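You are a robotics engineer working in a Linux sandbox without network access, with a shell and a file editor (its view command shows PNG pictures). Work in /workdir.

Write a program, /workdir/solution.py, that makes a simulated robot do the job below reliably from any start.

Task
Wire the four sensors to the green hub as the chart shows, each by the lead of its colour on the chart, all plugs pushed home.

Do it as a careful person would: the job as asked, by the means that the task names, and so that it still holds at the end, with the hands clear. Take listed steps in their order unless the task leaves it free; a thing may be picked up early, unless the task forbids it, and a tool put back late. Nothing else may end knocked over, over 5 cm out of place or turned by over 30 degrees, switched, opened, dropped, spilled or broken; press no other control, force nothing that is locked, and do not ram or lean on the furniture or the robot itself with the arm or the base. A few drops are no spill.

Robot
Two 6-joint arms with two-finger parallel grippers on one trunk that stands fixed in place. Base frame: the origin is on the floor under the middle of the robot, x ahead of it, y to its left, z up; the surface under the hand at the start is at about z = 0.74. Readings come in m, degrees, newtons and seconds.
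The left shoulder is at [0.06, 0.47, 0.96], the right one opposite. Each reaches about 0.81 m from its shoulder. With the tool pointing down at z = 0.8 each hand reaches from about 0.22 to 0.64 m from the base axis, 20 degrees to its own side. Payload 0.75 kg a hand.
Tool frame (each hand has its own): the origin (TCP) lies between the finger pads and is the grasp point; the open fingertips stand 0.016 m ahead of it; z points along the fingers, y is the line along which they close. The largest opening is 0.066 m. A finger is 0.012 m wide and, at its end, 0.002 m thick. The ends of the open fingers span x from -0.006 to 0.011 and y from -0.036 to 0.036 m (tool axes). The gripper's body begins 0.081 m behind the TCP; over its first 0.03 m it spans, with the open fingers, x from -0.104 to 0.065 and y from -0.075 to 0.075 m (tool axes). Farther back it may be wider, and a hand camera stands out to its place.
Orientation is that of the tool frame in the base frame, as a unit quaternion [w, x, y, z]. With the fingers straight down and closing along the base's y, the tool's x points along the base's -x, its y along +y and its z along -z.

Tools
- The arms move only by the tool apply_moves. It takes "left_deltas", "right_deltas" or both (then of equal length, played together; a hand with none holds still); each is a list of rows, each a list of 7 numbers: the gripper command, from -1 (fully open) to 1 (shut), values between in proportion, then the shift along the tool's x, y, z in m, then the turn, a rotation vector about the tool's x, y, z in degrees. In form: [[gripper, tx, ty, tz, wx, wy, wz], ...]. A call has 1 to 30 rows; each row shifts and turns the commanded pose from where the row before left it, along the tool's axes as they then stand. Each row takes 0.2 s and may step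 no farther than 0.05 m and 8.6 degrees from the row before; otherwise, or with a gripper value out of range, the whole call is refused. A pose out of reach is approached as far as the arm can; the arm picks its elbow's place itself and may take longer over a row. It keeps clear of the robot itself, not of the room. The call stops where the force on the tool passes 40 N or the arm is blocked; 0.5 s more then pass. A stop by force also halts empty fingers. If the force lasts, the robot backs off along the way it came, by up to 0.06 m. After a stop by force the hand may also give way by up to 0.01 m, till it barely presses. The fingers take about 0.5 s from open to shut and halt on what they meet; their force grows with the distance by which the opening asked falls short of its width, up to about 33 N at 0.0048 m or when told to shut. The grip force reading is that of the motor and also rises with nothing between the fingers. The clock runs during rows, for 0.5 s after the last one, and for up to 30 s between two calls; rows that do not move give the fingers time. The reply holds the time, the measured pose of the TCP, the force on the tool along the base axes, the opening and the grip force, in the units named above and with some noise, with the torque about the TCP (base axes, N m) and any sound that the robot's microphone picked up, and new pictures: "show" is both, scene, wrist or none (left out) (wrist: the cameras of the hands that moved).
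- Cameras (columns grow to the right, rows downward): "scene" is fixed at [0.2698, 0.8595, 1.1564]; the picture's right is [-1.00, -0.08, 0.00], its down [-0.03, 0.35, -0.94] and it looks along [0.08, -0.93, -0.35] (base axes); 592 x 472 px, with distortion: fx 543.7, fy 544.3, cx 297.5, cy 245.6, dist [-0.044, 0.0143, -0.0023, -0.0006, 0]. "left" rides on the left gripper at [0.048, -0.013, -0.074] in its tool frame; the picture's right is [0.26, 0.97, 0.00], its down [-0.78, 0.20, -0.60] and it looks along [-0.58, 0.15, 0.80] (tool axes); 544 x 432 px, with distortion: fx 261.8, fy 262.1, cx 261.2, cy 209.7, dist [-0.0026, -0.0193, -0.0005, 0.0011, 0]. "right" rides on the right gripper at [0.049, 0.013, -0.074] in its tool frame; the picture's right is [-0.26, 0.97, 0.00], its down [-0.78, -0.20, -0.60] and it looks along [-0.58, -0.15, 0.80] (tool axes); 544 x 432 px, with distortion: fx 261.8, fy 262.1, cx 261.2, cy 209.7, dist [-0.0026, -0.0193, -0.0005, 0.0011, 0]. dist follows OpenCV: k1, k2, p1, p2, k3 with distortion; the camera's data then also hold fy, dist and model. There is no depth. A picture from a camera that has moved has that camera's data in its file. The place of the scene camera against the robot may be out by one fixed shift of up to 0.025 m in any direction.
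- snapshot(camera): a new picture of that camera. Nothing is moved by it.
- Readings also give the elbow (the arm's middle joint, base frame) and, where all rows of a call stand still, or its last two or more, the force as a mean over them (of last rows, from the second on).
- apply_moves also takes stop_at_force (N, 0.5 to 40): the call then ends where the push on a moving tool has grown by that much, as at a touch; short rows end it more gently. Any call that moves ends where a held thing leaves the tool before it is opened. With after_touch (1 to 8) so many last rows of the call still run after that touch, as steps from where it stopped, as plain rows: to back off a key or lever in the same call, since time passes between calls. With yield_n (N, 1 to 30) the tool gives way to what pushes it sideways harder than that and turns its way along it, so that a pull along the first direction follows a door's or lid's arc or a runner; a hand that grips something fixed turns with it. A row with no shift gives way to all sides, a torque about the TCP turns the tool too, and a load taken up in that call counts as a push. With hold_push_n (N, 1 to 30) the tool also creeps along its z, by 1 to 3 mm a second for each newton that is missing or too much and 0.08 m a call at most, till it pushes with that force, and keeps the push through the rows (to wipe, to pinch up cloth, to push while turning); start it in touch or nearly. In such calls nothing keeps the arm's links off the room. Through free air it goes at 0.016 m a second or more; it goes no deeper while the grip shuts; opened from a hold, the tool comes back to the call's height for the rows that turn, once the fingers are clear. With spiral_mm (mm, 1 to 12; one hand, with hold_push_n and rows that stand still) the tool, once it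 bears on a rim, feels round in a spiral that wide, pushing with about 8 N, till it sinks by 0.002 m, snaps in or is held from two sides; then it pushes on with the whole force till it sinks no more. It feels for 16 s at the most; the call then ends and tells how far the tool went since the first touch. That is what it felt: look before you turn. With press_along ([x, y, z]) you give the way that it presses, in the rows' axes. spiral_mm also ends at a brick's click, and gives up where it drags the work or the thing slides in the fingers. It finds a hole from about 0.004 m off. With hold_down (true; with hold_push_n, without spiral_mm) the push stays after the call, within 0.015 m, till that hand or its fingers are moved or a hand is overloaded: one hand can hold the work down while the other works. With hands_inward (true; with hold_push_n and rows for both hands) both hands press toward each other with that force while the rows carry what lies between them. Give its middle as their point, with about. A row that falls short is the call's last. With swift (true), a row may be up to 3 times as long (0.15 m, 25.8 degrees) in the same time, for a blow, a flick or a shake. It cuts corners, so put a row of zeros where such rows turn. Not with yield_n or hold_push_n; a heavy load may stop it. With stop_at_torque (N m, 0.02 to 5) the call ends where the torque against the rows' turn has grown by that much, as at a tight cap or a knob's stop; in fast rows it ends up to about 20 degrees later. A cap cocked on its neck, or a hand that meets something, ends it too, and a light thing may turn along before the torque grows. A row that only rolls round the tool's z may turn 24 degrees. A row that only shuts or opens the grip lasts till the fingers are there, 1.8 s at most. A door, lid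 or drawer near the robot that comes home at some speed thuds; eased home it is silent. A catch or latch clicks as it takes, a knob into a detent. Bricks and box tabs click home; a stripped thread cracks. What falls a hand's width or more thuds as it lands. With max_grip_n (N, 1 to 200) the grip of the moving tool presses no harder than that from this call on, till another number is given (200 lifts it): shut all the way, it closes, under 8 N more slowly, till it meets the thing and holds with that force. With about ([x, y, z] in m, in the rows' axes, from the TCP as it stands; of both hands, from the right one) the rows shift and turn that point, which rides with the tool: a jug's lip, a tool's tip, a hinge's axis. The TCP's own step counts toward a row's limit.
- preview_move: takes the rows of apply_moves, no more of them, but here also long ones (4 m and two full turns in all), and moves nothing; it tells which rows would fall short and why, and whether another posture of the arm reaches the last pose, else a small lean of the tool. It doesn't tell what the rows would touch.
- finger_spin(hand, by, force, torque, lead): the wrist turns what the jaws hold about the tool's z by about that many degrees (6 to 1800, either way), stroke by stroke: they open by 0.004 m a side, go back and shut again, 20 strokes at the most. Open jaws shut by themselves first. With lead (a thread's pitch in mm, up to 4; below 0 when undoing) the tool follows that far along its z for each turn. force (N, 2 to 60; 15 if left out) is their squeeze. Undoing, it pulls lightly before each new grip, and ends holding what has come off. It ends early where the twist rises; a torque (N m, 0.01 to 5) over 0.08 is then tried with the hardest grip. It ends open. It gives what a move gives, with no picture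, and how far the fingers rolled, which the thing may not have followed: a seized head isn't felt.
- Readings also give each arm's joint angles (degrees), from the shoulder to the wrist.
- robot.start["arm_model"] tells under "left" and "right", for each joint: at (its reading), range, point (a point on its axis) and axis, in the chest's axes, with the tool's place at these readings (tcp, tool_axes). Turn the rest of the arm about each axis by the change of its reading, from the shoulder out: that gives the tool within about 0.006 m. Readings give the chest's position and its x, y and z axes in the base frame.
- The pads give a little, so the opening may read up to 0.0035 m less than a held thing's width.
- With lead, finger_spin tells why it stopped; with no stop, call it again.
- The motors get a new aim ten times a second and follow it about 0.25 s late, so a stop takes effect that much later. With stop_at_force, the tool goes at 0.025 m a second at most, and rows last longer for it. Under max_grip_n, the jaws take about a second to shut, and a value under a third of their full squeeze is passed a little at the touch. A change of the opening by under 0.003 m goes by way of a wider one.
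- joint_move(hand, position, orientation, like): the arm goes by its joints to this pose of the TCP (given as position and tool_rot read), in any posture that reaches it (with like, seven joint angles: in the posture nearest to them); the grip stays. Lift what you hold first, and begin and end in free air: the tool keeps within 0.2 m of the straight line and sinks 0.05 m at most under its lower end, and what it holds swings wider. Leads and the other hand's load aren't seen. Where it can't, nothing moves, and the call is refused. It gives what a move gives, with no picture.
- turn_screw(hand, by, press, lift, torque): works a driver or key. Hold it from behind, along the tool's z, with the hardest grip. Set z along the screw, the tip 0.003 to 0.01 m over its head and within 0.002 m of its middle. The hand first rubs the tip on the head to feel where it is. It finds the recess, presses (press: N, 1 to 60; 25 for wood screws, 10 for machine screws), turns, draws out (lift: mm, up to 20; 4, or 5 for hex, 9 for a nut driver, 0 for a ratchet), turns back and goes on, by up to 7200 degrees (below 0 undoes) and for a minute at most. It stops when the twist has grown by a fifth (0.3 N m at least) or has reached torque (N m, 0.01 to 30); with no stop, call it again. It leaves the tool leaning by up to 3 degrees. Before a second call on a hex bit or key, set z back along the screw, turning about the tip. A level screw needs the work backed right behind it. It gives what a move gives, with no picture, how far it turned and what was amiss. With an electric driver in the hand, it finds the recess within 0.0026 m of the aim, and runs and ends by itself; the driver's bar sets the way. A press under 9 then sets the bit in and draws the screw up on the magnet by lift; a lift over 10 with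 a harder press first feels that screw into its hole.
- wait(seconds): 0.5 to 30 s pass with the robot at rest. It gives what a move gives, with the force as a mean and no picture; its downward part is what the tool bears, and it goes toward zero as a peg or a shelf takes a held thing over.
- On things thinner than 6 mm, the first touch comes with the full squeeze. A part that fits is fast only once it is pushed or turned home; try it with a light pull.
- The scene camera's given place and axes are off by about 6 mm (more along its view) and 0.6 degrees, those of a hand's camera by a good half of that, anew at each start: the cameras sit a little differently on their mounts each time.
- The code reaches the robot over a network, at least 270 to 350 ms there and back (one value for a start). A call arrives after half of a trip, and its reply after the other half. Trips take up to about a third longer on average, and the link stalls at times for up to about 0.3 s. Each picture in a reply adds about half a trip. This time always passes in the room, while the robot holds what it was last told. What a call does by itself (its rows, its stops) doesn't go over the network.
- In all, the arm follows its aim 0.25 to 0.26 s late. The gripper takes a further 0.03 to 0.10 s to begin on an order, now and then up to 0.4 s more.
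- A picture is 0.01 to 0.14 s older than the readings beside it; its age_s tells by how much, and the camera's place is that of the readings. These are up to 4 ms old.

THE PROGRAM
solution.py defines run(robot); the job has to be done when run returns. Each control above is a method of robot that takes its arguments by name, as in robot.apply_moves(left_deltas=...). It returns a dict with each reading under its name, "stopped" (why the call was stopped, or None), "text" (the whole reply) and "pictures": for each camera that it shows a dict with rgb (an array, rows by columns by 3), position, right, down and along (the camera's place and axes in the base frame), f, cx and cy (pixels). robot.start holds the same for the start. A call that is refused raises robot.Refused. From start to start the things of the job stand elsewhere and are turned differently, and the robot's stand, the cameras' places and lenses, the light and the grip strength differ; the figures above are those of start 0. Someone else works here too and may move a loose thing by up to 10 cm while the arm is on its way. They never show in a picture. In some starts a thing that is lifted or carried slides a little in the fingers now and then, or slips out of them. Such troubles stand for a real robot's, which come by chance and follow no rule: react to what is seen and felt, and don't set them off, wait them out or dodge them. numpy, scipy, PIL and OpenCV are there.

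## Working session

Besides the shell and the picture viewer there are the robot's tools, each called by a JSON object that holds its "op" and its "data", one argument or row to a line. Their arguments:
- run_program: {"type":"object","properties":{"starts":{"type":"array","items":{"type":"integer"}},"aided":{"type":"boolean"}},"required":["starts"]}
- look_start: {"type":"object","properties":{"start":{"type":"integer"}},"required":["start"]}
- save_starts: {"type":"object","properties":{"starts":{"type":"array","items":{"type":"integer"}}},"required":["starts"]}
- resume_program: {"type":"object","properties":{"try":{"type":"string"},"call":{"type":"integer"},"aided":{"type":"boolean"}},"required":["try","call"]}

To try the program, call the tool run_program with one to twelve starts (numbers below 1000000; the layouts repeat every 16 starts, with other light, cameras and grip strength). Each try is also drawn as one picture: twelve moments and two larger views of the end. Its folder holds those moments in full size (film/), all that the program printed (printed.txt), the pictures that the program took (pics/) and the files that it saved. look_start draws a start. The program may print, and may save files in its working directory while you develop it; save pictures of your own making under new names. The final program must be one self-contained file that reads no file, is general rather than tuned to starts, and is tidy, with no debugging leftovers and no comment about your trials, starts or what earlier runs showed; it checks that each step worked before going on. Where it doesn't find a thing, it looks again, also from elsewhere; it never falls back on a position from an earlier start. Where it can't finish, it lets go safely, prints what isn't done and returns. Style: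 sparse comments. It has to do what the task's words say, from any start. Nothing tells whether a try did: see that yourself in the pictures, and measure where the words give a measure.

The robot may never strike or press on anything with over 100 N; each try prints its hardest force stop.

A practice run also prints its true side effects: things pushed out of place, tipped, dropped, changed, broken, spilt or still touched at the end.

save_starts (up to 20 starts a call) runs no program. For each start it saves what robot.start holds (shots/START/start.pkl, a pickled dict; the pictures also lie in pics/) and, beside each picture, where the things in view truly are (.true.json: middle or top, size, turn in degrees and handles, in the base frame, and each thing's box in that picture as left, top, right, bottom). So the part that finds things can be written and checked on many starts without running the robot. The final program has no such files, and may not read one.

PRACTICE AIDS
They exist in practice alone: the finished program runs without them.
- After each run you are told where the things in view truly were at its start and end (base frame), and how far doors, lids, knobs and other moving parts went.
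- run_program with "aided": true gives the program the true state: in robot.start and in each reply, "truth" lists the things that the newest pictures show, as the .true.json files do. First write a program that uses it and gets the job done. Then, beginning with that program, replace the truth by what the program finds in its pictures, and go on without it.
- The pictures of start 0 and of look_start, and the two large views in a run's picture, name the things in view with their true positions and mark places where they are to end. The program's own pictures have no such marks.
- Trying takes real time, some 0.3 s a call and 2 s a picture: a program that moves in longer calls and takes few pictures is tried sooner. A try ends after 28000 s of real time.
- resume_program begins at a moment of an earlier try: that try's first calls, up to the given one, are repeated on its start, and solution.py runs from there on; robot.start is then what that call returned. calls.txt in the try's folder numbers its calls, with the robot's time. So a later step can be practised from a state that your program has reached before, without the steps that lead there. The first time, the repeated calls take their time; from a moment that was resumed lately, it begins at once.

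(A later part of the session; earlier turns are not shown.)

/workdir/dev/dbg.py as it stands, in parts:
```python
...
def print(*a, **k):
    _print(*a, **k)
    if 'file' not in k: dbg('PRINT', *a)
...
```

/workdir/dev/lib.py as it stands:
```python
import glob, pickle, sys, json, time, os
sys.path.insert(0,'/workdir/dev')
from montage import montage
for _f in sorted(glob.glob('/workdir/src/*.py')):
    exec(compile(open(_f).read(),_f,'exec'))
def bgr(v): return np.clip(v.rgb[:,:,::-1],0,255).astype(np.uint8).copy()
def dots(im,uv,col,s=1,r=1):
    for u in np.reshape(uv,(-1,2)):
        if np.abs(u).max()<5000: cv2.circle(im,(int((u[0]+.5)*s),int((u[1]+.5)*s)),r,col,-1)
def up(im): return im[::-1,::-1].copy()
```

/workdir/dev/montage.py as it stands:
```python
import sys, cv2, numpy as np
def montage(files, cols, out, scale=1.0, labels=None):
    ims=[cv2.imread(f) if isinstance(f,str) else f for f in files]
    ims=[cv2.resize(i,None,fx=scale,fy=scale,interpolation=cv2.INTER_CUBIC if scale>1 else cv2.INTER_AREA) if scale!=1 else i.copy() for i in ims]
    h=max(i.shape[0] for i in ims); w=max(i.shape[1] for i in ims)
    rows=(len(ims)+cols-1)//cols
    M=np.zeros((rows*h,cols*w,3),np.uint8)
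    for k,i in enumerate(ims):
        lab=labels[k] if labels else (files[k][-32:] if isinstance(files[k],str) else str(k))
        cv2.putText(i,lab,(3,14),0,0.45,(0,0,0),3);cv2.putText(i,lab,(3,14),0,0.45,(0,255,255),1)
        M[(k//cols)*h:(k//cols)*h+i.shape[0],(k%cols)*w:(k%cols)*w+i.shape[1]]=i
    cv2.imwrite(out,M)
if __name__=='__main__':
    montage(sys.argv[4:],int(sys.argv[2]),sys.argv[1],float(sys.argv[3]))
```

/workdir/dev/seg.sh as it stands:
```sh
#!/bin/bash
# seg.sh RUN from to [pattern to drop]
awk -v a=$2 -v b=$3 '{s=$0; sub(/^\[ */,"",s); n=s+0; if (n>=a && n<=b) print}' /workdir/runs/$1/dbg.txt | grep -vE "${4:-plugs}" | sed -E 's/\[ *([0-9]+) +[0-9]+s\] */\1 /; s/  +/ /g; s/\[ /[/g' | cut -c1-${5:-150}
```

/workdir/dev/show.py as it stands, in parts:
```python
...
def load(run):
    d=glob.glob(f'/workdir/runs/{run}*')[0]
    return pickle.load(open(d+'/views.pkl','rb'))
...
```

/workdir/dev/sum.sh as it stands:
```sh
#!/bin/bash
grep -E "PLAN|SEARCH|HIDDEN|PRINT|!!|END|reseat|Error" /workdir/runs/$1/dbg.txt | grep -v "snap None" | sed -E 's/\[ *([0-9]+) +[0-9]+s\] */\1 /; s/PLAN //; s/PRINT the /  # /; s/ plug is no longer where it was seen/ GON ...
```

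{"op": "run_program", "data": {
  "starts": [37,38],
  "aided": true
}}

```text
start 37: the program ran to its end; ended at 2746 s after 853 calls; force stops 0; side effects: none; picture: runs/017_start37/film.png
truly, at the start (base frame, m): pink lead middle [0.257, 0.22, 0.738]; pink plug middle [0.293, 0.088, 0.747], turned -153.0 degrees; pink plug middle [0.336, 0.11, 0.747], turned -153.0 degrees; teal lead middle [0.472, -0.337, 0.743]; teal plug middle [0.416, -0.213, 0.748], turned -164.0 degrees; teal plug middle [0.462, -0.2, 0.748], turned 16.0 degrees; yellow lead middle [0.375, 0.14, 0.743]; yellow plug middle [0.411, 0.008, 0.748], turned 33.0 degrees; yellow plug middle [0.454, 0.029, 0.748], turned 26.0 degrees; black lead middle [0.275, -0.269, 0.743]; black plug middle [0.28, -0.133, 0.748], turned -12.0 degrees; black plug middle [0.327, -0.143, 0.748], turned -5.0 degrees; sliding gripper head middle [0.555, -0.618, 0.828], slid to 0.0 (shut 0.0, open 0.149); trial cell middle [0.399, -0.604, 0.756], turned -90.0 degrees; wiring chart middle [0.745, -0.107, 0.873], turned -89.0 degrees; trial cell middle [0.399, -0.646, 0.756], turned -90.0 degrees
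truly, at the end (base frame, m): pink lead middle [0.308, 0.162, 0.715]; pink plug middle [0.503, 0.194, 0.781], turned -91.0 degrees; teal lead middle [0.43, 0.026, 0.767]; teal plug middle [0.504, 0.094, 0.78], turned 86.0 degrees; teal plug middle [0.504, -0.122, 0.781], turned 75.0 degrees; yellow lead middle [0.383, -0.106, 0.76]; yellow plug middle [0.504, -0.215, 0.782], turned -79.0 degrees; yellow plug middle [0.503, 0.003, 0.782], turned 90.0 degrees; black lead middle [0.385, -0.198, 0.764]; black plug middle [0.503, -0.081, 0.783], turned -123.0 degrees; black plug middle [0.504, -0.315, 0.782], turned 93.0 degrees; trial cell middle [0.399, -0.604, 0.756], turned -90.0 degrees; address label middle [0.572, 0.49, 0.815], turned -90.0 degrees; brown mailer right inner wall middle [0.459, 0.591, 0.741], turned to -0.0 degrees (shut 90.0, open 0.0); trial cell middle [0.399, -0.646, 0.756], turned -90.0 degrees; brown mailer right wall top middle [0.459, 0.625, 0.741], turned to -0.0 degrees (shut 90.0, open 0.0)
truly, parts that move: sliding gripper head slides from 0 (shut) to 149 (open) mm: 0 at the start, 0 to 0 on the way, 0 at the end; brown mailer right inner wall turns from 90 (shut) to 0 (open) degrees: -0 at the start, -0 to -0 on the way, -0 at the end; brown mailer right front ear turns from 90 (shut) to 0 (open) degrees: -0 at the start, -0 to -0 on the way, -0 at the end; brown mailer right outer wall turns from 90 (shut) to 0 (open) degrees: -0 at the start, -0 to -0 on the way, -0 at the end; brown mailer right wall top turns from 90 (shut) to 0 (open) degrees: -0 at the start, -0 to -0 on the way, -0 at the end
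the teal plug is no longer where it was seen
the teal cable is not where it was seen
the pink plug is no longer where it was seen
the pink cable is not where it was seen
the fingers did not close on the pink cable alone
the pink cable is not where it was seen
the fingers did not close on the pink cable alone
the fingers did not close on the pink cable alone
the fingers did not close on the pink cable alone
the pink cable is not where it was seen
the pink cable is not where it was seen
the fingers did not close on the pink cable alone
the fingers did not close on the pink cable alone
the pink cable is not where it was seen
the pink cable cannot be gripped
the pink cable is not where it was seen
the fingers did not close on the pink cable alone
the fingers did not close on the pink cable alone
the fingers did not close on the pink cable alone
the fingers did not close on the pink cable alone
the fingers did not close on the pink cable alone
the pink cable is not where it was seen
the fingers did not close on the pink cable alone
the pink cable is not where it was seen
the pink cable is not where it was seen
the fingers did not close on the pink cable alone
the fingers did not close on the pink cable alone
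the pink cable is not where it was seen
the fingers did not close on the pink cable alone
the fingers did not close on the pink cable alone
the fingers did not close on the pink cable alone
the fingers did not close on the pink cable alone
the fingers did not close on the pink cable alone
the fingers did not close on the pink cable alone
the pink cable is not where it was seen
the fingers did not close on the pink cable alone
Not done: the yellow plug in the orange sensor was not seen to be home.
Not done: the pink plug in the black sensor was not seen to be home.
Not done: the teal plug in the blue sensor was not seen to be home.
Not done: the black plug in the grey sensor was not seen to be home.
Not done: the yellow plug in hub port 1 was not seen to be home.
Not done: the pink lead is not plugged into hub port 2.
Not done: the teal plug in hub port 4 was not seen to be home.
Not done: the black plug in hub port 3 was not seen to be home.

start 38: the program ran to its end; ended at 833 s after 303 calls; force stops 0; side effects: none; picture: runs/017_start38/film.png
truly, at the start (base frame, m): pink lead middle [0.322, 0.168, 0.743]; pink plug middle [0.291, 0.035, 0.748], turned 177.0 degrees; pink plug middle [0.339, 0.033, 0.748], turned -1.0 degrees; teal lead middle [0.481, -0.26, 0.746]; teal plug middle [0.431, -0.137, 0.748], turned -163.0 degrees; teal plug middle [0.476, -0.122, 0.748], turned 18.0 degrees; yellow lead middle [0.466, 0.158, 0.743]; yellow plug middle [0.398, 0.043, 0.748], turned -24.0 degrees; yellow plug middle [0.441, 0.023, 0.748], turned -25.0 degrees; black lead middle [0.395, -0.291, 0.743]; black plug middle [0.306, -0.187, 0.748], turned -150.0 degrees; black plug middle [0.348, -0.163, 0.748], turned -151.0 degrees
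truly, at the end (base frame, m): pink lead middle [0.386, 0.118, 0.762]; pink plug middle [0.504, 0.01, 0.782], turned 93.0 degrees; pink plug middle [0.504, 0.245, 0.782], turned -92.0 degrees; teal lead middle [0.394, 0.06, 0.765]; teal plug middle [0.504, 0.145, 0.782], turned 93.0 degrees; teal plug middle [0.504, -0.073, 0.782], turned -96.0 degrees; yellow lead middle [0.383, -0.057, 0.759]; yellow plug middle [0.503, -0.165, 0.782], turned -89.0 degrees; yellow plug middle [0.504, 0.053, 0.782], turned 87.0 degrees; black lead middle [0.385, -0.15, 0.763]; black plug middle [0.504, -0.032, 0.782], turned -168.0 degrees; black plug middle [0.504, -0.265, 0.782], turned -91.0 degrees; trial cell middle [0.399, -0.554, 0.756], turned -90.0 degrees; trial cell middle [0.399, -0.596, 0.756], turned -90.0 degrees; address label middle [0.572, 0.54, 0.815], turned -90.0 degrees; sliding gripper head middle [0.555, -0.568, 0.828], slid to 0.0 (shut 0.0, open 0.149)
truly, parts that move: sliding gripper head slides from 0 (shut) to 149 (open) mm: 0 at the start, 0 to 0 on the way, 0 at the end; brown mailer right inner wall turns from 90 (shut) to 0 (open) degrees: -0 at the start, -0 to -0 on the way, -0 at the end; brown mailer right front ear turns from 90 (shut) to 0 (open) degrees: -0 at the start, -0 to -0 on the way, -0 at the end
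the pink plug is no longer where it was seen
All eight plugs are home.
```

```bash
cd /workdir && dev/sum.sh 017_start37 | head -80; echo; dev/sum.sh 017_start38
```

```text
14 connect l pink -188,176 h-63 f0 y255 p18 r0 a0 o28
44 SEARCH pink 0
48 connect r black -196,-93 h79 f0 y-255 p18 r0 a0 o28
77 SEARCH black 0
80 connect r teal -57,-147 h106 f0 y-63 p10 r10 a0 o20
106 SEARCH teal 0
107 connect l yellow -69,95 h-65 f0 y63 p26 r0 a8 o28
135 SEARCH yellow 0
139 relay r teal -51,-140 h-31 f0 y155 p2 r0 a0 o28
154 connect r yellow -100,-65 h-43 f0 y-155 p18 r0 a0 o28
181 connect l teal -155,13 h-2 f0 y155 p18 r0 a0 o28
184   # teal GONE
185 SEARCH teal 0
190 SEARCH teal 1
196 tug r teal -171,-22 h21 f0 y155 
200   # teal cable is not where it was seen
201 connect l teal -168,-54 h-43 f0 y155 p26 r0 a4 o28
230 connect r black -266,-30 h109 f0 y-21 p18 r0 a0 o28
259 connect r pink -272,70 h-99 f0 y21 p18 r0 a0 o28
261   # pink GONE
262 SEARCH pink 1
270 HIDDEN pink [-239.1  277.7    7.5] h175 el0
271 SEARCH pink 2
279 HIDDEN pink False
279 SEARCH pink 3
287 HIDDEN pink [-230.9  271.3    7.5] h172 el0
288 tug l pink -231,271 h172 f0H y21 
300 SEARCH pink 0
305 SEARCH pink 1
313 HIDDEN pink [-247.8  235.7    7.5] h-164 el0
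317 SEARCH pink 2
324 HIDDEN pink [-74.5 310.9   7.5] h48 el0
327 SEARCH pink 3
334 HIDDEN pink False
334 SEARCH pink 4
341 HIDDEN pink [-271.3  212.2    7.5] h175 el0
342 tug l pink -271,212 h175 f0H y21 
354 SEARCH pink 0
359 SEARCH pink 1
367 HIDDEN pink [-264.2  204.9    7.5] h-139 el0
371 SEARCH pink 2
379 HIDDEN pink False
379 SEARCH pink 3
387 HIDDEN pink [-242.5  218.3    7.5] h-155 el0
388 SEARCH pink 4
396 HIDDEN pink False
396 SEARCH pink 5
403 HIDDEN pink [-274.5  193.5    7.5] h-120 el0
404 SEARCH pink 6
411 HIDDEN pink False
411 SEARCH pink 7
418 HIDDEN pink [-258.3  205.4    7.5] h-157 el0
420 tug l pink -258,205 h-157 f0H y21 
424   # pink cable is not where it was seen
425 tug l pink -258,205 h-157 f0H y21 
432   # fingers did not close on the pink cable alone
435 tug l pink -258,205 h-157 f0H y21 
439   # pink cable is not where it was seen
440 tug l pink -258,205 h-157 f0H y21 
452 SEARCH pink 0
457 SEARCH pink 1
465 HIDDEN pink [-257.   216.7    7.5] h-146 el0
469 SEARCH pink 2
476 HIDDEN pink False
476 SEARCH pink 3
484 HIDDEN pink [-273.   200.7    7.5] h163 el0
485 SEARCH pink 4
491 HIDDEN pink [-194.   238.7    7.5] h-171 el0
494 SEARCH pink 5
501 HIDDEN pink False
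501 SEARCH pink 6
508 HIDDEN pink [-272.2  198.     7.5] h-177 el0
509 tug l pink -272,198 h-177 f0H y21 
516   # fingers did not close on the pink cable alone
519 tug l pink -272,198 h-177 f0H y21 
531 SEARCH pink 0
536 SEARCH pink 1
544 HIDDEN pink [-262.   198.8    7.5] h-150 el0
548 SEARCH pink 2
555 HIDDEN pink False

15 connect r black -167,-160 h121 f0 y-255 p18 r0 a0 o28
61 SEARCH black 0
64 connect l pink -181,50 h-92 f0 y255 p18 r0 a0 o28
93 SEARCH pink 0
98 connect l yellow -77,38 h-114 f0 y63 p18 r0 a8 o28
125 SEARCH yellow 0
130 SEARCH yellow 1
137 relay r teal -88,-132 h108 f0 y155 p10 r0 a0 o28
150 connect l teal -155,29 h51 f0 y155 p18 r0 a0 o28
178 SEARCH teal 0
179 connect r yellow -219,-68 h-96 f0 y-155 p18 r0 a0 o28
207 connect r teal -46,-79 h-27 f0 y-63 p26 r0 a0 o28
234 connect r black -213,-116 h83 f0 y-21 p26 r0 a0 o28
261 connect l pink -234,48 h-81 f0 y21 p26 r0 a0 o28
264   # pink GONE
265 connect l pink -197,-15 h-81 f0 y21 p26 r0 a8 o20
303 PRINT All eight plugs are home.
303 END
```

View /workdir/runs/017_start37/film.png

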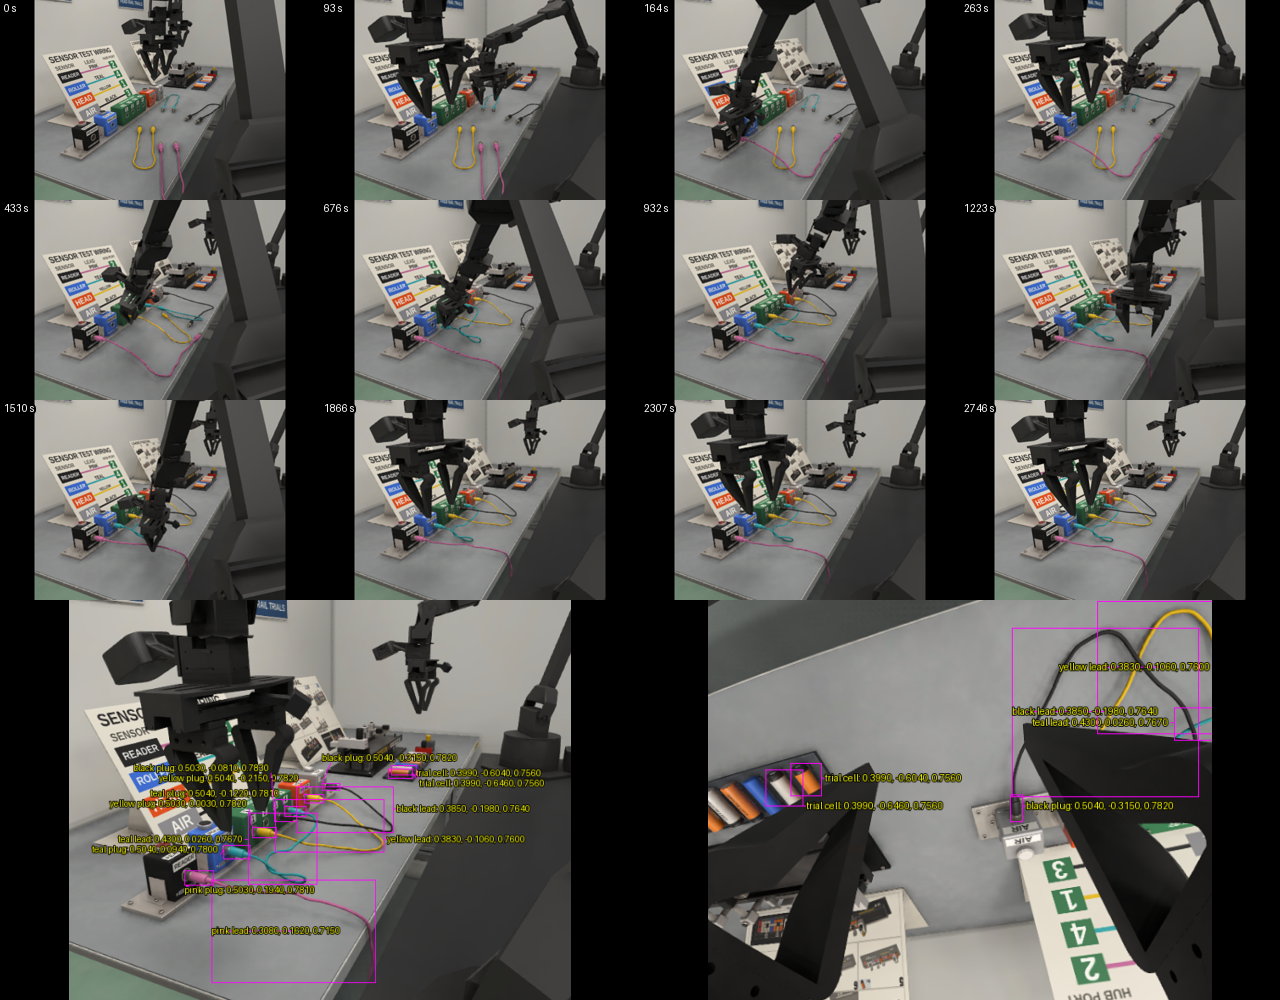

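```bash
cd /workdir && dev/seg.sh 017_start37 286 300 "plugs" 170; echo ...; dev/seg.sh 017_start37 341 354 "plugs" 170; echo ...;  dev/seg.sh 017_start37 419 452 "plugs" 170; cat dev/show2.py
```

```text
286 go [-100.3 168.1 110.5] [-86.5 17.8 5.4] err [-1.5 -0.7 1.2] [-0. -0.3 0.3] F [-11.6 7.6 0.5] w 65.8
286 view 111 left edges 110 corr [-0.4 0.3 -0.1]
287 go [-160.5 401.7 147.3] [-101. -1.5 1.6] err [-1.3 -0.8 1.3] [-0.5 -0.3 0.3] F [10.9 -5.3 -2.6] w 65.8
287 view 112 left edges False corr [-0.6 0.2 -0.2]
287 HIDDEN pink [-230.9 271.3 7.5] h172 el0
288 go [-230.9 271.3 100. ] [0. 5. -0.] err [3.3 0.2 -1.7] [-0.4 -0.4 -0.1] F [-4.8 7.7 2.5] w 65.8
288 view 113 left edges 53 corr [0.3 0.2 -0.1]
288 PLAN tug l pink -231,271 h172 f0H y21 
288 tugpose [-179.5 252.9 17.6] [-0.5 10. -0. ] pull [65. -113. 0.]
289 go [-179.5 252.9 92.6] [-0.5 10. -0. ] err [0.3 0.5 -0.7] [-0.3 0.2 -0.3] F [-8.1 7.8 2.4] w 39.8
289 view 114 left edges 45 corr [0.4 0.3 -0.1]
289 tugpose [-190.8 254.6 17.6] [-5.3 10. 0. ] pull [95. -89. 0.]
290 grasp 0.002 w 1.5
291 go [-194.5 254.9 38.6] [-5.3 10. 0. ] err [-0. -0.1 0.5] [-0. 0. 0.1] F [-6.9 6.7 4.8] w 1.5
292 grasp 0.028 w 27.7
292 view 115 left edges 41 corr [0.5 0.4 -0. ]
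293 go [-192.7 254.8 28.6] [-5.3 10. 0. ] err [-0.9 -0.8 1.1] [0.3 0.1 0.1] F [-5.4 6.9 5.5] w 24.3
294 go [-190.8 254.6 17.6] [-5.3 10. 0. ] err [0.5 -1.8 0.7] [0.3 -0.3 -0.1] F [-4.5 3. 5. ] w 24.3
295 grasp 0.001 w 0.8
296 go [-190.8 254.6 29.6] [-5.3 10. 0. ] err [-0.4 0.4 1.9] [0.1 -0.4 -0.3] F [6.8 -6.4 -8.6] w 0.8
296 view 116 left edges False corr [0.5 0.4 -0. ]
297 go [-96.2 165.4 19.6] [-5.3 10. 0. ] err [-3.1 1.7 -1.7] [-0.7 0.3 0. ] F [-6. 3.2 9.4] w 0.8
298 grasp 0.02 w 19.0
299 go [-103.2 170. 47.6] [-5.1 9.4 -1.1] err [-1.5 0.3 -1.4] [-0.4 0.3 -0.1] F [8. -9.6 -6.7] w 20.1
300 go [-104.7 170.3 90. ] [-5. 9.1 -1.5] err [0.1 -1. -0.2] [-0.2 0. -0.3] F [-0.2 0.6 -7.1] w 50.1
300 view 117 left edges 99 corr [0.1 -0.1 0.3]
300 SEARCH pink 0
300 survey
...
341 go [-184. 344.3 140.4] [-74.3 -6.4 0.9] err [1.8 3.3 0.6] [-0.7 0.2 -0.5] F [6.6 -5.1 -4.9] w 65.8
341 view 144 left edges 92 corr [-0.2 -0.2 -0.3]
341 HIDDEN pink [-271.3 212.2 7.5] h175 el0
342 go [-271.3 212.2 100. ] [0. 5. -0.] err [3.3 -2.9 -2.9] [-0.3 -0.8 0.3] F [-4.3 9.3 1. ] w 65.8
342 view 145 left edges 82 corr [0.1 0.2 -0. ]
342 PLAN tug l pink -271,212 h175 f0H y21 
342 tugpose [-241. 220.7 17.6] [27.8 10. -0. ] pull [124. -121. 0.]
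343 go [-241. 220.7 92.6] [27.8 10. -0. ] err [0.8 2. 0.6] [-0.5 0.3 -0.1] F [-5.9 9. 0.3] w 40.0
343 view 146 left edges False corr [0.1 0.2 -0. ]
343 tugpose [-231.1 227.3 17.6] [21.1 10. -0. ] pull [118. -119. 0.]
344 grasp 0.002 w 2.1
345 go [-234.5 225.9 38.6] [21.1 10. -0. ] err [-1.5 1. -1.1] [-0.1 -0.1 -0. ] F [0.3 -0.7 4.9] w 2.1
346 grasp 0.028 w 27.9
346 view 147 left edges False corr [0.1 0.2 -0. ]
347 go [-232.9 226.6 28.6] [21.1 10. -0. ] err [0.7 -3.6 1.7] [0.4 0.1 0.5] F [-6.2 8.2 5.1] w 23.8
348 go [-231.1 227.3 17.6] [21.1 10. -0. ] err [-0.3 -0.1 -0. ] [0. -0.1 -0.1] F [1.8 -4.3 12.1] w 23.4
349 grasp 0.001 w 1.0
350 go [-231.1 227.3 29.6] [21.1 10. -0. ] err [0.5 -2. 4.9] [0.8 0.2 -0.4] F [0.8 0. -8.5] w 1.0
350 view 148 left edges False corr [0.1 0.2 -0. ]
351 go [-113.2 107.8 19.6] [21.1 10. -0. ] err [-3.2 2.4 -1.7] [-0.8 0.4 -0.1] F [-12.6 17.8 8.7] w 1.0
352 grasp 0.02 w 18.9
353 go [-120.9 108.5 47.7] [21.2 9.8 -1.3] err [-1.6 -0.8 -0.2] [-0.1 0.7 0.3] F [1.9 -2.4 -7.1] w 19.5
354 go [-122.6 107.8 90. ] [21. 9.1 -1.5] err [-2.1 -0.8 -0. ] [-0.3 0.6 0.1] F [-0.8 2.5 -8.2] w 50.0
354 view 149 left edges 111 corr [0.1 -0.2 0.1]
354 SEARCH pink 0
354 survey
...
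420 go [-258.3 205.4 100. ] [90. 5. -0.] err [4.4 -0.8 -2.9] [0.3 -0.9 -0.7] F [-5.4 10.2 -0.9] w 65.7
420 view 193 left edges False corr [-0.3 -0.1 0. ]
420 PLAN tug l pink -258,205 h-157 f0H y21 
420 tugpose [-215.8 216.1 17.6] [17.3 10. 0. ] pull [107. -98. 0.]
421 go [-215.8 216.1 92.6] [17.3 10. 0. ] err [0.4 1.1 4.4] [0.7 -0.2 0.4] F [4.5 -9.5 -2.2] w 39.9
421 view 194 left edges 40 corr [0.2 0.3 -0.1]
421 tugpose [-203.3 214.3 17.6] [13.6 10. -0. ] pull [99. -87. 0.]
422 grasp 0.002 w 1.5
423 go [-206.9 213.5 38.6] [13.6 10. -0. ] err [0.5 0.9 -3.9] [-0.5 0.2 -0.3] F [2.3 -3.6 4.8] w 1.5
424 grasp 0.028 w 27.3
424 view 195 left edges 31 corr [0.3 0.4 0.1]
424 PRINT the pink cable is not where it was seen
424 recover
425 go [-207.2 215.6 90. ] [13.9 9.7 -0.7] err [0.1 -0.4 3.5] [0.3 0. -0.2] F [-0.3 1.8 -8.3] w 49.8
425 view 196 left edges 46 corr [0.2 0.2 -0.2]
425 PLAN tug l pink -258,205 h-157 f0H y21 
425 tugpose [-226.7 209. 17.6] [1.1 10. -0. ] pull [114. -101. 0.]
426 go [-226.7 209. 92.6] [1.1 10. -0. ] err [-0.9 -0.7 -1.1] [0.1 -0.1 0.1] F [6.4 -9.5 -4.4] w 39.4
426 view 197 left edges 56 corr [-0. 0.2 -0.1]
426 tugpose [-191.9 215.2 17.6] [10.8 10. -0. ] pull [91. -79. 0.]
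427 grasp 0.002 w 1.0
428 go [-195.5 214.5 38.6] [10.8 10. -0. ] err [0.1 -0.1 -2.3] [-0.6 -0.1 -0. ] F [-6.9 7.9 4.1] w 1.0
429 grasp 0.028 w 28.3
429 view 198 left edges 39 corr [0.4 0.2 0. ]
430 go [-194.3 217.8 28.6] [10.8 10. -0. ] err [-0.9 0.6 -0.9] [-0.1 0.2 0.1] F [0.8 -2.8 4.3] w 24.3
431 go [-192.4 218.2 17.6] [10.8 10. -0. ] err [0. -0.9 0.4] [0.4 -0.1 0.1] F [-6.5 7.9 4.7] w 24.3
432 grasp 0.001 w 0.4
432 PRINT the fingers did not close on the pink cable alone
432 recover
433 grasp 0.03 w 30.4
434 go [-196.4 215.8 47.7] [10.8 10. 0.6] err [0. -0. 2.9] [0.1 0.2 -0. ] F [8.2 -8.5 -7.7] w 30.6
435 go [-196.4 215.8 90. ] [10.8 9.7 0.7] err [-1.5 -1.1 3.3] [0.5 0.2 0.1] F [-0.7 2.3 -7.2] w 50.2
435 view 199 left edges 42 corr [0.3 0.1 -0.1]
435 PLAN tug l pink -258,205 h-157 f0H y21 
435 tugpose [-179.5 217.2 17.6] [6.1 10. 0. ] pull [83. -71. 0.]
436 go [-179.5 217.2 92.6] [6.1 10. 0. ] err [0.4 0.7 -3.6] [-0.2 -0.1 0.3] F [-8. 9.3 2. ] w 40.5
436 view 200 left edges 46 corr [0.2 0.2 -0. ]
436 tugpose [-203.2 213.4 17.6] [13.6 10. -0. ] pull [99. -86. 0.]
437 grasp 0.002 w 3.0
438 go [-206.8 212.5 38.6] [13.6 10. -0. ] err [1.2 2.9 -1.1] [-0.6 -0. -0.1] F [-5.3 5.3 4. ] w 3.0
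439 grasp 0.028 w 27.9
439 view 201 left edges 30 corr [0.3 0.2 0.1]
439 PRINT the pink cable is not where it was seen
439 recover
440 go [-205.3 214.8 90. ] [13.8 10.1 -0.2] err [0.3 -2. 4.4] [0.9 0.2 -0.5] F [-0.6 1.5 -7.5] w 50.0
440 view 202 left edges 43 corr [0.3 0.1 -0.2]
440 PLAN tug l pink -258,205 h-157 f0H y21 
440 tugpose [-203.3 214.3 17.6] [13.6 10. -0. ] pull [99. 169. 0.]
441 go [-203.3 214.3 92.6] [13.6 10. -0. ] err [0.4 0.6 -3.3] [-0.4 -0.3 0.7] F [-4.4 7.6 1.8] w 39.8
441 view 203 left edges 44 corr [0.3 0.1 -0.1]
441 tugpose [-179.7 218.7 17.6] [6.1 10. -0. ] pull [84. -72. 0.]
442 grasp 0.002 w 1.9
443 go [-183.4 218.3 38.6] [6.1 10. -0. ] err [-0.3 -2.7 1.3] [0.1 -0. -0.2] F [-5.7 6.9 4.2] w 1.9
444 grasp 0.028 w 27.6
444 view 204 left edges 42 corr [0.4 0.2 0. ]
445 go [-181.6 218.5 28.6] [6.1 10. -0. ] err [0.7 1.3 -0.4] [0. -0. 0.5] F [2.1 -2. 4.2] w 23.7
446 go [-179.7 218.7 17.6] [6.1 10. -0. ] err [1.4 -0.6 1.2] [0.1 -0.2 -0.8] F [-5.7 7.9 4.6] w 23.7
447 grasp 0.001 w 0.9
448 go [-179.7 218.7 29.6] [6.1 10. -0. ] err [-1.3 -1.6 2.1] [0.6 0.1 -0.5] F [7.5 -8.6 -7.8] w 0.9
448 view 205 left edges False corr [0.4 0.2 0. ]
449 go [-96.1 146.2 19.6] [6.1 10. -0. ] err [-0.9 2.1 2.1] [-0.2 0.1 -0.4] F [-9.1 11.4 9.4] w 0.9
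450 grasp 0.02 w 19.2
451 go [-100.8 145.8 51.4] [6.5 10.1 -0.1] err [-1.2 -0.9 -1.4] [0.1 0.6 -0.2] F [10.3 -11. -6.2] w 19.5
452 go [-101.9 144.9 90. ] [6.7 9.4 0.1] err [-3.4 -1.7 -1.1] [0.4 0.6 0. ] F [-0.6 0. -7.5] w 49.8
452 view 206 left edges 110 corr [-0. -0.3 0.1]
452 SEARCH pink 0
452 survey
"""show2.py RUN:view,view RUN:view ..."""
exec(open('/workdir/dev/show.py').read().split("if __name__")[0])
ims=[];names=[]
for a in sys.argv[1:]:
    run,ks=a.split(':'); V,C=load(run)
    for k in ks.split(','):
        r=V[int(k)]; v=mkview(r); im=cv2.imdecode(r['pic']['rgb'],1)[:,:,::-1].copy()
        if 'fit' in r:
            for part in (BODY,RELIEF,PIN): dots(im,v.project(apply(r['fit'][1],outline(v,r['fit'][1],part)[0])),(0,255,0),r=0)
        ims.append(im); names.append(k)
montage(ims,min(3,len(ims)),'/workdir/out/a.png',0.9 if len(ims)>3 else 1,names)
```

```bash
cd /workdir && grep -n "plugs" runs/017_start37/dbg.txt | awk -F'plugs' '{split($1,a,"]"); n=split($2,b,";"); s=""; for(i=1;i<=n;i++) if (b[i] ~ /^ p/) s=s b[i]; if (s!=prev) print a[1] s; prev=s}' | head -50
```

```text
11:[  4   34s p* -189,175 h-62 t1.5
14:[  5   38s p* -188,176 h-63 t1.7 p* -230,154 h-63 t1.6
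22:[ 10   67s p -188,176 h-63 t1.7 p -230,154 h-63 t1.6
41:[ 18  103s p* -188,175 h-62 t1.9 p* -230,153 h-63 t1.8
46:[ 21  106s p* -188,174 h-62 t1.9 p* -230,152 h-63 t1.9
88:[ 45  147s
97:[ 48  154s p* -271,70 h-96 t1.7
103:[ 51  169s p -271,70 h-96 t1.7
108:[ 54  173s
150:[ 78  212s p -271,70 h-96 t1.7
166:[ 84  230s
207:[107  277s p -271,70 h-96 t1.7
218:[113  292s
259:[136  335s p -271,70 h-96 t1.7
268:[139  341s p* -272,70 h-99 t1.7
274:[142  352s p -272,70 h-99 t1.7
279:[145  355s
293:[154  377s p -272,70 h-99 t1.7
303:[158  392s
346:[184  450s p -272,70 h-99 t1.7
391:[200  491s
396:[201  495s p -272,70 h-99 t1.3
407:[207  508s
450:[233  564s p -272,70 h-99 t0.8
455:[236  568s
570:[289  681s p -231,271 h172 t1.0
576:[292  686s
696:[343  815s p -271,212 h175 t1.0
702:[346  819s
881:[421  995s p -258,205 h-157 t1.0
887:[424 1000s
892:[425 1003s p -258,205 h-157 t1.0
903:[429 1013s
913:[435 1022s p -258,205 h-157 t1.0
924:[439 1029s
929:[440 1032s p -258,205 h-157 t1.0
940:[444 1041s
1098:[510 1188s p -272,198 h-177 t1.0
1104:[513 1192s
1114:[519 1198s p -272,198 h-177 t1.0
1125:[523 1205s
1216:[564 1297s p -198,195 h-170 t1.0
1222:[567 1302s
1232:[573 1309s p -198,195 h-170 t1.0
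1243:[577 1316s
1253:[583 1323s p -198,195 h-170 t1.0
1264:[587 1330s
1269:[588 1333s p -198,195 h-170 t1.0
1280:[592 1343s
1285:[593 1346s p -198,195 h-170 t1.0
```

```bash
cd /workdir && python dev/show2.py 017_start37:193,145,147,148,149,195 && ls runs/017_start37/film | head -40 && grep -n "go \[" runs/017_start37/dbg.txt | awk '{print}' | grep -E "\[-2[5-9][0-9]" | cut -c1-110 | head -20
```

```text
00_0s.png
01_93s.png
02_164s.png
03_263s.png
04_433s.png
05_676s.png
06_932s.png
07_1223s.png
08_1510s.png
09_1866s.png
10_2307s.png
11_2746s.png
2:[  1    3s]    go [-271.  -283.3  240. ] [-1. -0. -0.] err [ 1.8 -0.1  4. ] [-0.5 -1.  -0.5] F [10.5  5.4  4
448:[233  564s]    go [-266.1  -29.    83.9] [108.6  18.    0. ] err [-1.4  1.6 -0.8] [-0.5 -0.1 -0.4] F [ -7.
452:[235  567s]    go [-265.2  -35.5   39.9] [108.6  18.    0. ] err [1.5 1.4 0.8] [ 0.4 -0.  -0.2] F [-4.4 -8
456:[237  569s]    go [-266.6  -32.    29.9] [108.5  18.    0. ] err [ 0.6 -0.   0.2] [ 0.3 -0.   0. ] F [ -6.
457:[238  570s]    go [-267.7  -28.7   18.9] [108.5  18.    0. ] err [-0.  -0.4 -0.1] [-0.   0.1  0.1] F [ -6.
459:[240  574s]    go [-267.7  -28.7   68.9] [108.5  18.    0. ] err [ 0.3 -1.  -0.1] [0.2 0.3 0.2] F [-1.  -1
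495:[261  615s]    go [-272.    69.7   83.9] [-98.8  18.   -0. ] err [ 0.9  0.6 -2.4] [-0.2 -0.4  0.5] F [3.2 
500:[262  617s]    go [-271.    70.3   90. ] [-99.2  18.4  -0.4] err [-1.1 -1.6  0.9] [ 0.3 -0.4 -0.5] F [-0.6
689:[342  812s]    go [-271.3  212.2  100. ] [ 0.  5. -0.] err [ 3.3 -2.9 -2.9] [-0.3 -0.8  0.3] F [-4.3  9.3 
751:[371  886s]    go [-264.2  204.9  100. ] [-90.   5.  -0.] err [ 4.1 -2.9 -3.7] [-0.3  0.7 -0.2] F [-6.2  8
833:[404  956s]    go [-274.5  193.5  100. ] [-45.   5.  -0.] err [ 7.  -0.5 -1.6] [-1.3 -0.1  0.1] F [-5.4 11
874:[420  991s]    go [-258.3  205.4  100. ] [90.  5. -0.] err [ 4.4 -0.8 -2.9] [ 0.3 -0.9 -0.7] F [-5.4 10.2 
989:[469 1099s]    go [-257.   216.7  100. ] [ 0.  5. -0.] err [ 6.  -0.6 -4.2] [-0.4 -0.7 -0.7] F [-4.7  9.6 
1030:[485 1132s]    go [-273.   200.7  100. ] [45.  5. -0.] err [ 5.  -0.2 -2.6] [-0.3 -0.8  0.4] F [-5.1 10.8
1091:[509 1184s]    go [-272.2  198.   100. ] [-45.   5.  -0.] err [ 5.3 -0.9 -2.5] [-1.  -0.1  0.2] F [-5.8  
1174:[548 1266s]    go [-262.   198.8  100. ] [-90.   5.  -0.] err [ 4.8  0.  -3.6] [-0.2  0.5 -0.1] F [-6.   
1392:[636 1441s]    go [-274.7  202.3  100. ] [ 0.  5. -0.] err [ 8.   1.6 -1.8] [-0.6 -0.6 -0. ] F [-4.9  8.8
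1433:[653 1486s]    go [-274.6  199.7  100. ] [90.  5. -0.] err [ 3.6  2.4 -3.7] [ 0.3 -1.2 -0.4] F [-5.3 10.7
```

View /workdir/out/a.png

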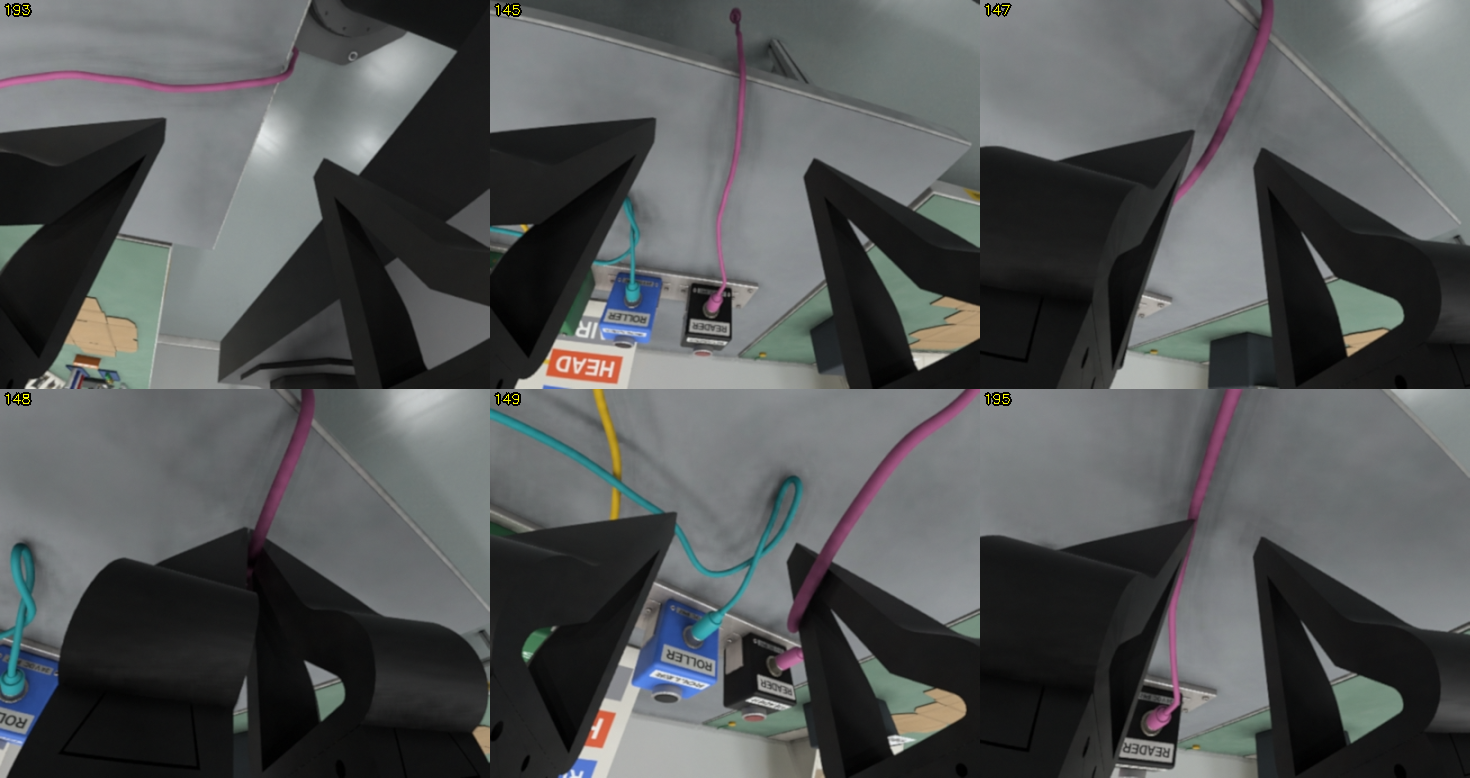

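```bash
cd /workdir && cat dev/show.py | head -40; cat > dev/truth.py <<'E'
"""truth.py RUN name"""
import pickle,sys,numpy as np
V,C=pickle.load(open(f'/workdir/runs/{sys.argv[1]}/views.pkl','rb'))
prev=None
for i,r in enumerate(V):
    t=[np.round(np.array(x['middle'])*1e3).astype(int).tolist() for x in r['truth'] or [] if x['name'].startswith(sys.argv[2]) and 'middle' in x]
    t=[x for x in t if not (abs(x[0]-504)<3 and x[2]>775)]
    if t and t!=prev: print(i,r['call'],r['side'][0],t); prev=t
E
python dev/truth.py 017_start37 "pink plug" | head -60
```

```text
"""show.py RUN view numbers... : montage of logged views"""
exec(open('/workdir/dev/lib.py').read())
def load(run):
    d=glob.glob(f'/workdir/runs/{run}*')[0]
    return pickle.load(open(d+'/views.pkl','rb'))
def mkview(r):
    pic=dict(r['pic']); pic['rgb']=cv2.imdecode(pic['rgb'],1)
    v=View(pic); v.T=r['T']; v.clear=finger_free(v,r['lens'],r['width']); return v
def origin(V):
    P=np.array([t['centre'] for r in V for t in r['truth'] or [] if t['name'].endswith(' plug') and abs(t['centre'][2]-0.782)<0.0015])
    x0=np.median(P[:,0]); P=P[abs(P[:,0]-x0)<0.002]; ys=np.array([*PORTS.values(),*SENSORS.values()])
    g=-V[-1]['base'][1,3]+np.arange(-0.02,0.02,0.0005)
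    y0=g[np.argmin([np.abs(P[:,1,None]-y-ys).min(1).mean() for y in g])]
    return np.array([x0+0.0185,y0,TABLE_Z])
if __name__=='__main__':
    V,C=load(sys.argv[1]); ims=[]; nos=[int(a) for a in sys.argv[2:]]
    for k in nos:
        r=V[k]; v=mkview(r); im=cv2.imdecode(r['pic']['rgb'],1)[:,:,::-1].copy()
        if r['edges'] is not None: dots(im,v.project(EDGE_P[r['edges']]),(0,0,255),r=0)
        if 'fit' in r:
            for part in (BODY,RELIEF,PIN): dots(im,v.project(apply(r['fit'][1],outline(v,r['fit'][1],part)[0])),(0,255,0),r=0)
        ims.append(im)
    montage(ims,min(3,len(ims)),'/workdir/out/a.png',1.0,[str(k) for k in nos])
```

```bash
cd /workdir && sed -i "s/x\['middle'\]/x['centre']/; s/'middle' in x/'centre' in x/" dev/truth.py && python dev/truth.py 017_start37 "pink plug" | head -60; python dev/truth.py 017_start37 "teal plug" | head -30
```

```text
0 2 l [[293, 88, 747], [336, 110, 747]]
12 25 l [[293, 88, 747], [338, 113, 799]]
13 26 l [[293, 82, 748], [447, 194, 781]]
14 28 l [[275, 45, 748], [470, 195, 785]]
15 31 l [[263, 26, 748], [479, 195, 783]]
16 35 l [[249, 5, 748], [489, 194, 783]]
17 44 l [[248, 2, 748]]
49 135 l [[247, 3, 748]]
57 154 r [[244, 166, 521]]
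58 155 r [[249, 212, 522]]
59 158 r [[249, 179, 521]]
60 162 r [[249, 178, 521]]
61 163 r [[249, 180, 521]]
116 296 l [[249, 181, 522]]
117 300 l [[225, 144, 525]]
118 301 l [[238, 147, 525]]
119 302 l [[238, 149, 525]]
147 346 l [[239, 148, 525]]
148 350 l [[241, 156, 536]]
149 354 l [[223, 117, 653]]
150 355 l [[255, 136, 530]]
151 356 l [[227, 126, 530]]
152 357 l [[234, 126, 529]]
153 358 l [[235, 126, 529]]
195 424 l [[227, 139, 530]]
196 425 l [[232, 130, 529]]
197 426 l [[236, 122, 529]]
198 429 l [[234, 128, 529]]
199 435 l [[235, 126, 529]]
201 439 l [[227, 139, 531]]
202 440 l [[231, 136, 530]]
203 441 l [[236, 126, 529]]
204 444 l [[235, 126, 530]]
205 448 l [[238, 128, 530]]
206 452 l [[216, 133, 605]]
207 453 l [[243, 159, 527]]
208 454 l [[234, 134, 527]]
209 455 l [[236, 136, 526]]
247 519 l [[237, 137, 527]]
249 523 l [[236, 139, 527]]
250 527 l [[240, 143, 536]]
251 531 l [[221, 112, 656]]
252 532 l [[218, 94, 536]]
253 533 l [[210, 121, 535]]
254 534 l [[240, 113, 533]]
255 535 l [[233, 115, 533]]
273 567 l [[232, 118, 533]]
274 573 l [[233, 114, 533]]
276 577 l [[233, 115, 534]]
277 583 l [[234, 116, 534]]
279 587 l [[223, 120, 535]]
280 588 l [[227, 119, 534]]
281 589 l [[233, 115, 534]]
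282 592 l [[223, 122, 536]]
283 593 l [[243, 118, 533]]
284 594 l [[237, 128, 532]]
285 597 l [[239, 127, 532]]
286 603 l [[237, 128, 532]]
288 607 l [[236, 129, 532]]
289 613 l [[237, 129, 532]]
0 2 l [[416, -213, 748], [462, -200, 748]]
35 88 r [[414, -213, 748], [463, -199, 798]]
36 89 r [[459, -203, 748], [449, -125, 781]]
37 91 r [[466, -196, 748], [467, -121, 783]]
38 94 r [[467, -195, 748], [476, -122, 784]]
39 98 r [[468, -195, 748], [489, -122, 784]]
40 106 r [[475, -202, 748]]
56 149 r [[463, -200, 796]]
57 154 r [[373, -47, 748]]
59 158 r [[372, -46, 748]]
60 162 r [[372, -54, 752]]
61 163 r [[356, -79, 749]]
62 165 r [[356, -80, 749]]
65 181 r [[356, -79, 749]]
77 200 r [[355, -87, 749]]
78 201 r [[358, -119, 748]]
81 211 l [[360, -121, 793]]
82 212 l [[448, 94, 786]]
83 214 l [[471, 95, 784]]
84 217 l [[477, 94, 783]]
85 221 l [[489, 95, 783]]
```

```bash
cd /workdir && cat dev/replay.py dev/lib.py; dev/seg.sh 017_start37 262 279 "plugs|view" 120
```

```text
"""replay.py RUN call[,call] : bench maps, traces and cable ends at these calls"""
exec(open('/workdir/dev/show.py').read().split("if __name__")[0])
import re
def seats(run):
    out=[];last=None
    for l in open(glob.glob(f'/workdir/runs/{run}*')[0]+'/dbg.txt'):
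        m=re.search(r'PLAN connect . (\w+) .* y(-?\d+)',l)
        if m: last=(int(m[2])/1000,m[1])
        if 'snap' in l and last: out.append((int(l[1:].split()[0]),*last))
    return out
COL={'yellow':(0,220,255),'pink':(200,80,255),'teal':(200,200,0),'black':(255,255,255)}
def hands(run,r):
    class R: start=pickle.load(open(glob.glob('/workdir/shots/*/start.pkl')[0],'rb'))
    H=[Hand(R,s,inv(r['base'])) for s in ('left','right')]
    return H
def draw(b,pl,S=2):
    im=np.zeros((*b.SHAPE,3),np.float32)+40
    for c in LEADS: m=b.maps[c][...,None]; im=im*(1-m)+m*np.array(COL[c])*0.75
    im=cv2.resize(im.astype(np.uint8),None,fx=S,fy=S,interpolation=cv2.INTER_NEAREST)
    px=lambda P:((np.asarray(P)[...,1::-1]-b.CORNER[::-1])/b.CELL+.5)*S
    for p in b.plugs():
        a,t=px(apply(p.T,[(-0.013,0,0),(TIP,0,0)])).astype(int); cv2.arrowedLine(im,tuple(map(int,a)),tuple(map(int,t)),(0,0,255),1,tipLength=0.3)
        for s,T in b.trace(p): dots(im,px(T[:3,3]),(0,255,0),r=1)
        c,h,T,pull=pl.best_tug(p,pl.hands)
        if h:
            g=apply(T,[0.004,0,0.015]); a,t=px([g,g+pull]).astype(int); cv2.arrowedLine(im,tuple(map(int,a)),tuple(map(int,t)),(255,128,0),2,tipLength=0.15)
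        print('  ',p.colour,round(c,1),h and (h.side,h.angles(T).round()))
    for c in LEADS:
        if b.missing(c)==1 and (T:=b.hidden_end(c,np.random.default_rng(0))) is not None: cv2.circle(im,tuple(map(int,px(T[:3,3]))),7,COL[c],1)
    return im[::-1,::-1][:300,110:-110].copy()
def replay(run,calls,back=14):
    V,C=load(run); S=seats(run)
    for call in calls:
        b=Bench(inv(V[-1]['base'])); ks=[k for k,r in enumerate(V) if r['call']<=call and r['held'] is None][-back:]
        for k in ks:
            r=V[k]
            for n,y,c in S:
                if n<=r['call'] and y not in b.seated: b.seated[y]=c; b.stir(c)
            b.note(mkview(r))
        yield call,b,V[ks[-1]]
if __name__=='__main__':
    ims=[];names=[]
    for a in sys.argv[1:]:
        run,calls=a.split(':')
        for call,b,r in replay(run,map(int,calls.split(','))):
            t=time.time(); pl=Planner(hands(run,r),b); ims.append(draw(b,pl)); names.append(f'{run} {call}'); print(run,call,round(time.time()-t,2),b.lost())
    montage(ims,2,'/workdir/out/a.png',1.0,names)
import glob, pickle, sys, json, time, os
sys.path.insert(0,'/workdir/dev')
from montage import montage
for _f in sorted(glob.glob('/workdir/src/*.py')):
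    exec(compile(open(_f).read(),_f,'exec'))
def bgr(v): return np.clip(v.rgb[:,:,::-1],0,255).astype(np.uint8).copy()
def dots(im,uv,col,s=1,r=1):
    for u in np.reshape(uv,(-1,2)):
        if np.abs(u).max()<5000: cv2.circle(im,(int((u[0]+.5)*s),int((u[1]+.5)*s)),r,col,-1)
def up(im): return im[::-1,::-1].copy()
262 go [-271. 70.3 90. ] [-99.2 18.4 -0.4] err [-1.1 -1.6 0.9] [0.3 -0.4 -0.5] F [-0.6 -4.1 -7.4] w 49.8
262 SEARCH pink 1
262 survey
265 go [-221.1 -309. 242.1] [0.1 -0. -0. ] err [-3.3 0.9 3.2] [-1.5 -1.8 -0.1] F [0.5 1.3 -8.8] w 49.8
266 go [-150. 113.2 180. ] [0. 25. -0.] err [3.6 1.1 4.2] [-0.2 -0.9 -0.6] F [-2.9 6.9 1.6] w 65.8
267 go [-90. 153.3 100. ] [0. 22. 20.] err [-2.9 -1. -1.9] [0.5 0.4 0.3] F [0.6 -3.1 5.1] w 65.8
268 go [-140. 113.3 110. ] [25. 5. -0.] err [3.1 -0.1 0.8] [-0.2 -0.7 -1.1] F [-9. 13.5 0. ] w 65.8
269 go [-130. 213.2 110. ] [-70. 15. -0.] err [-3.3 0.2 2. ] [0.2 -0.2 0.3] F [9.8 -10. -4.7] w 65.8
270 go [-160. 373.2 140. ] [-85. -0. -0.] err [-0.2 0.7 0.6] [-0.4 -0.4 0.4] F [9.6 -6.3 -3.9] w 65.8
270 HIDDEN pink [-239.1 277.7 7.5] h175 el0
271 go [-239.1 277.7 100. ] [-90. 5. -0.] err [-0.3 -0.8 -4.6] [0.2 0.4 -0.9] F [2.7 -0.8 4.4] w 65.8
271 SEARCH pink 2
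271 survey
274 go [-222.6 424.8 240.4] [-0.8 -0. -0. ] err [-2.6 2.1 4.5] [0.7 -0.8 0.3] F [-0.9 -1.6 -8.2] w 65.8
275 go [-183.9 21.9 175.6] [-15.8 31.1 7. ] err [0.5 -0. 1.4] [-0.4 -0.3 0.3] F [-6.5 -19.3 -2. ] w 65.8
276 go [-56.1 1.8 91.3] [-0.4 25.8 -11.4] err [0.8 -1. 1.9] [0.2 0.1 0.2] F [-11.1 -11.6 3.1] w 65.8
277 go [-175.4 40.7 114.7] [-34.9 13.2 4.7] err [0.7 1. -2.6] [-0.4 0.1 0.3] F [-8.2 -16.4 0.6] w 65.8
278 go [-166.6 -55.4 110.2] [89.9 19.5 -6.2] err [0.2 0.6 3.3] [0.3 -0.1 -0.3] F [-11.6 -9.8 0.7] w 65.8
279 go [-120.3 -266.1 136.3] [116.3 11.2 5.1] err [-1.5 0.7 2.7] [0.4 -0.3 -0.5] F [13.2 5.1 -4.2] w 65.8
279 HIDDEN pink False
279 SEARCH pink 3
279 survey
```

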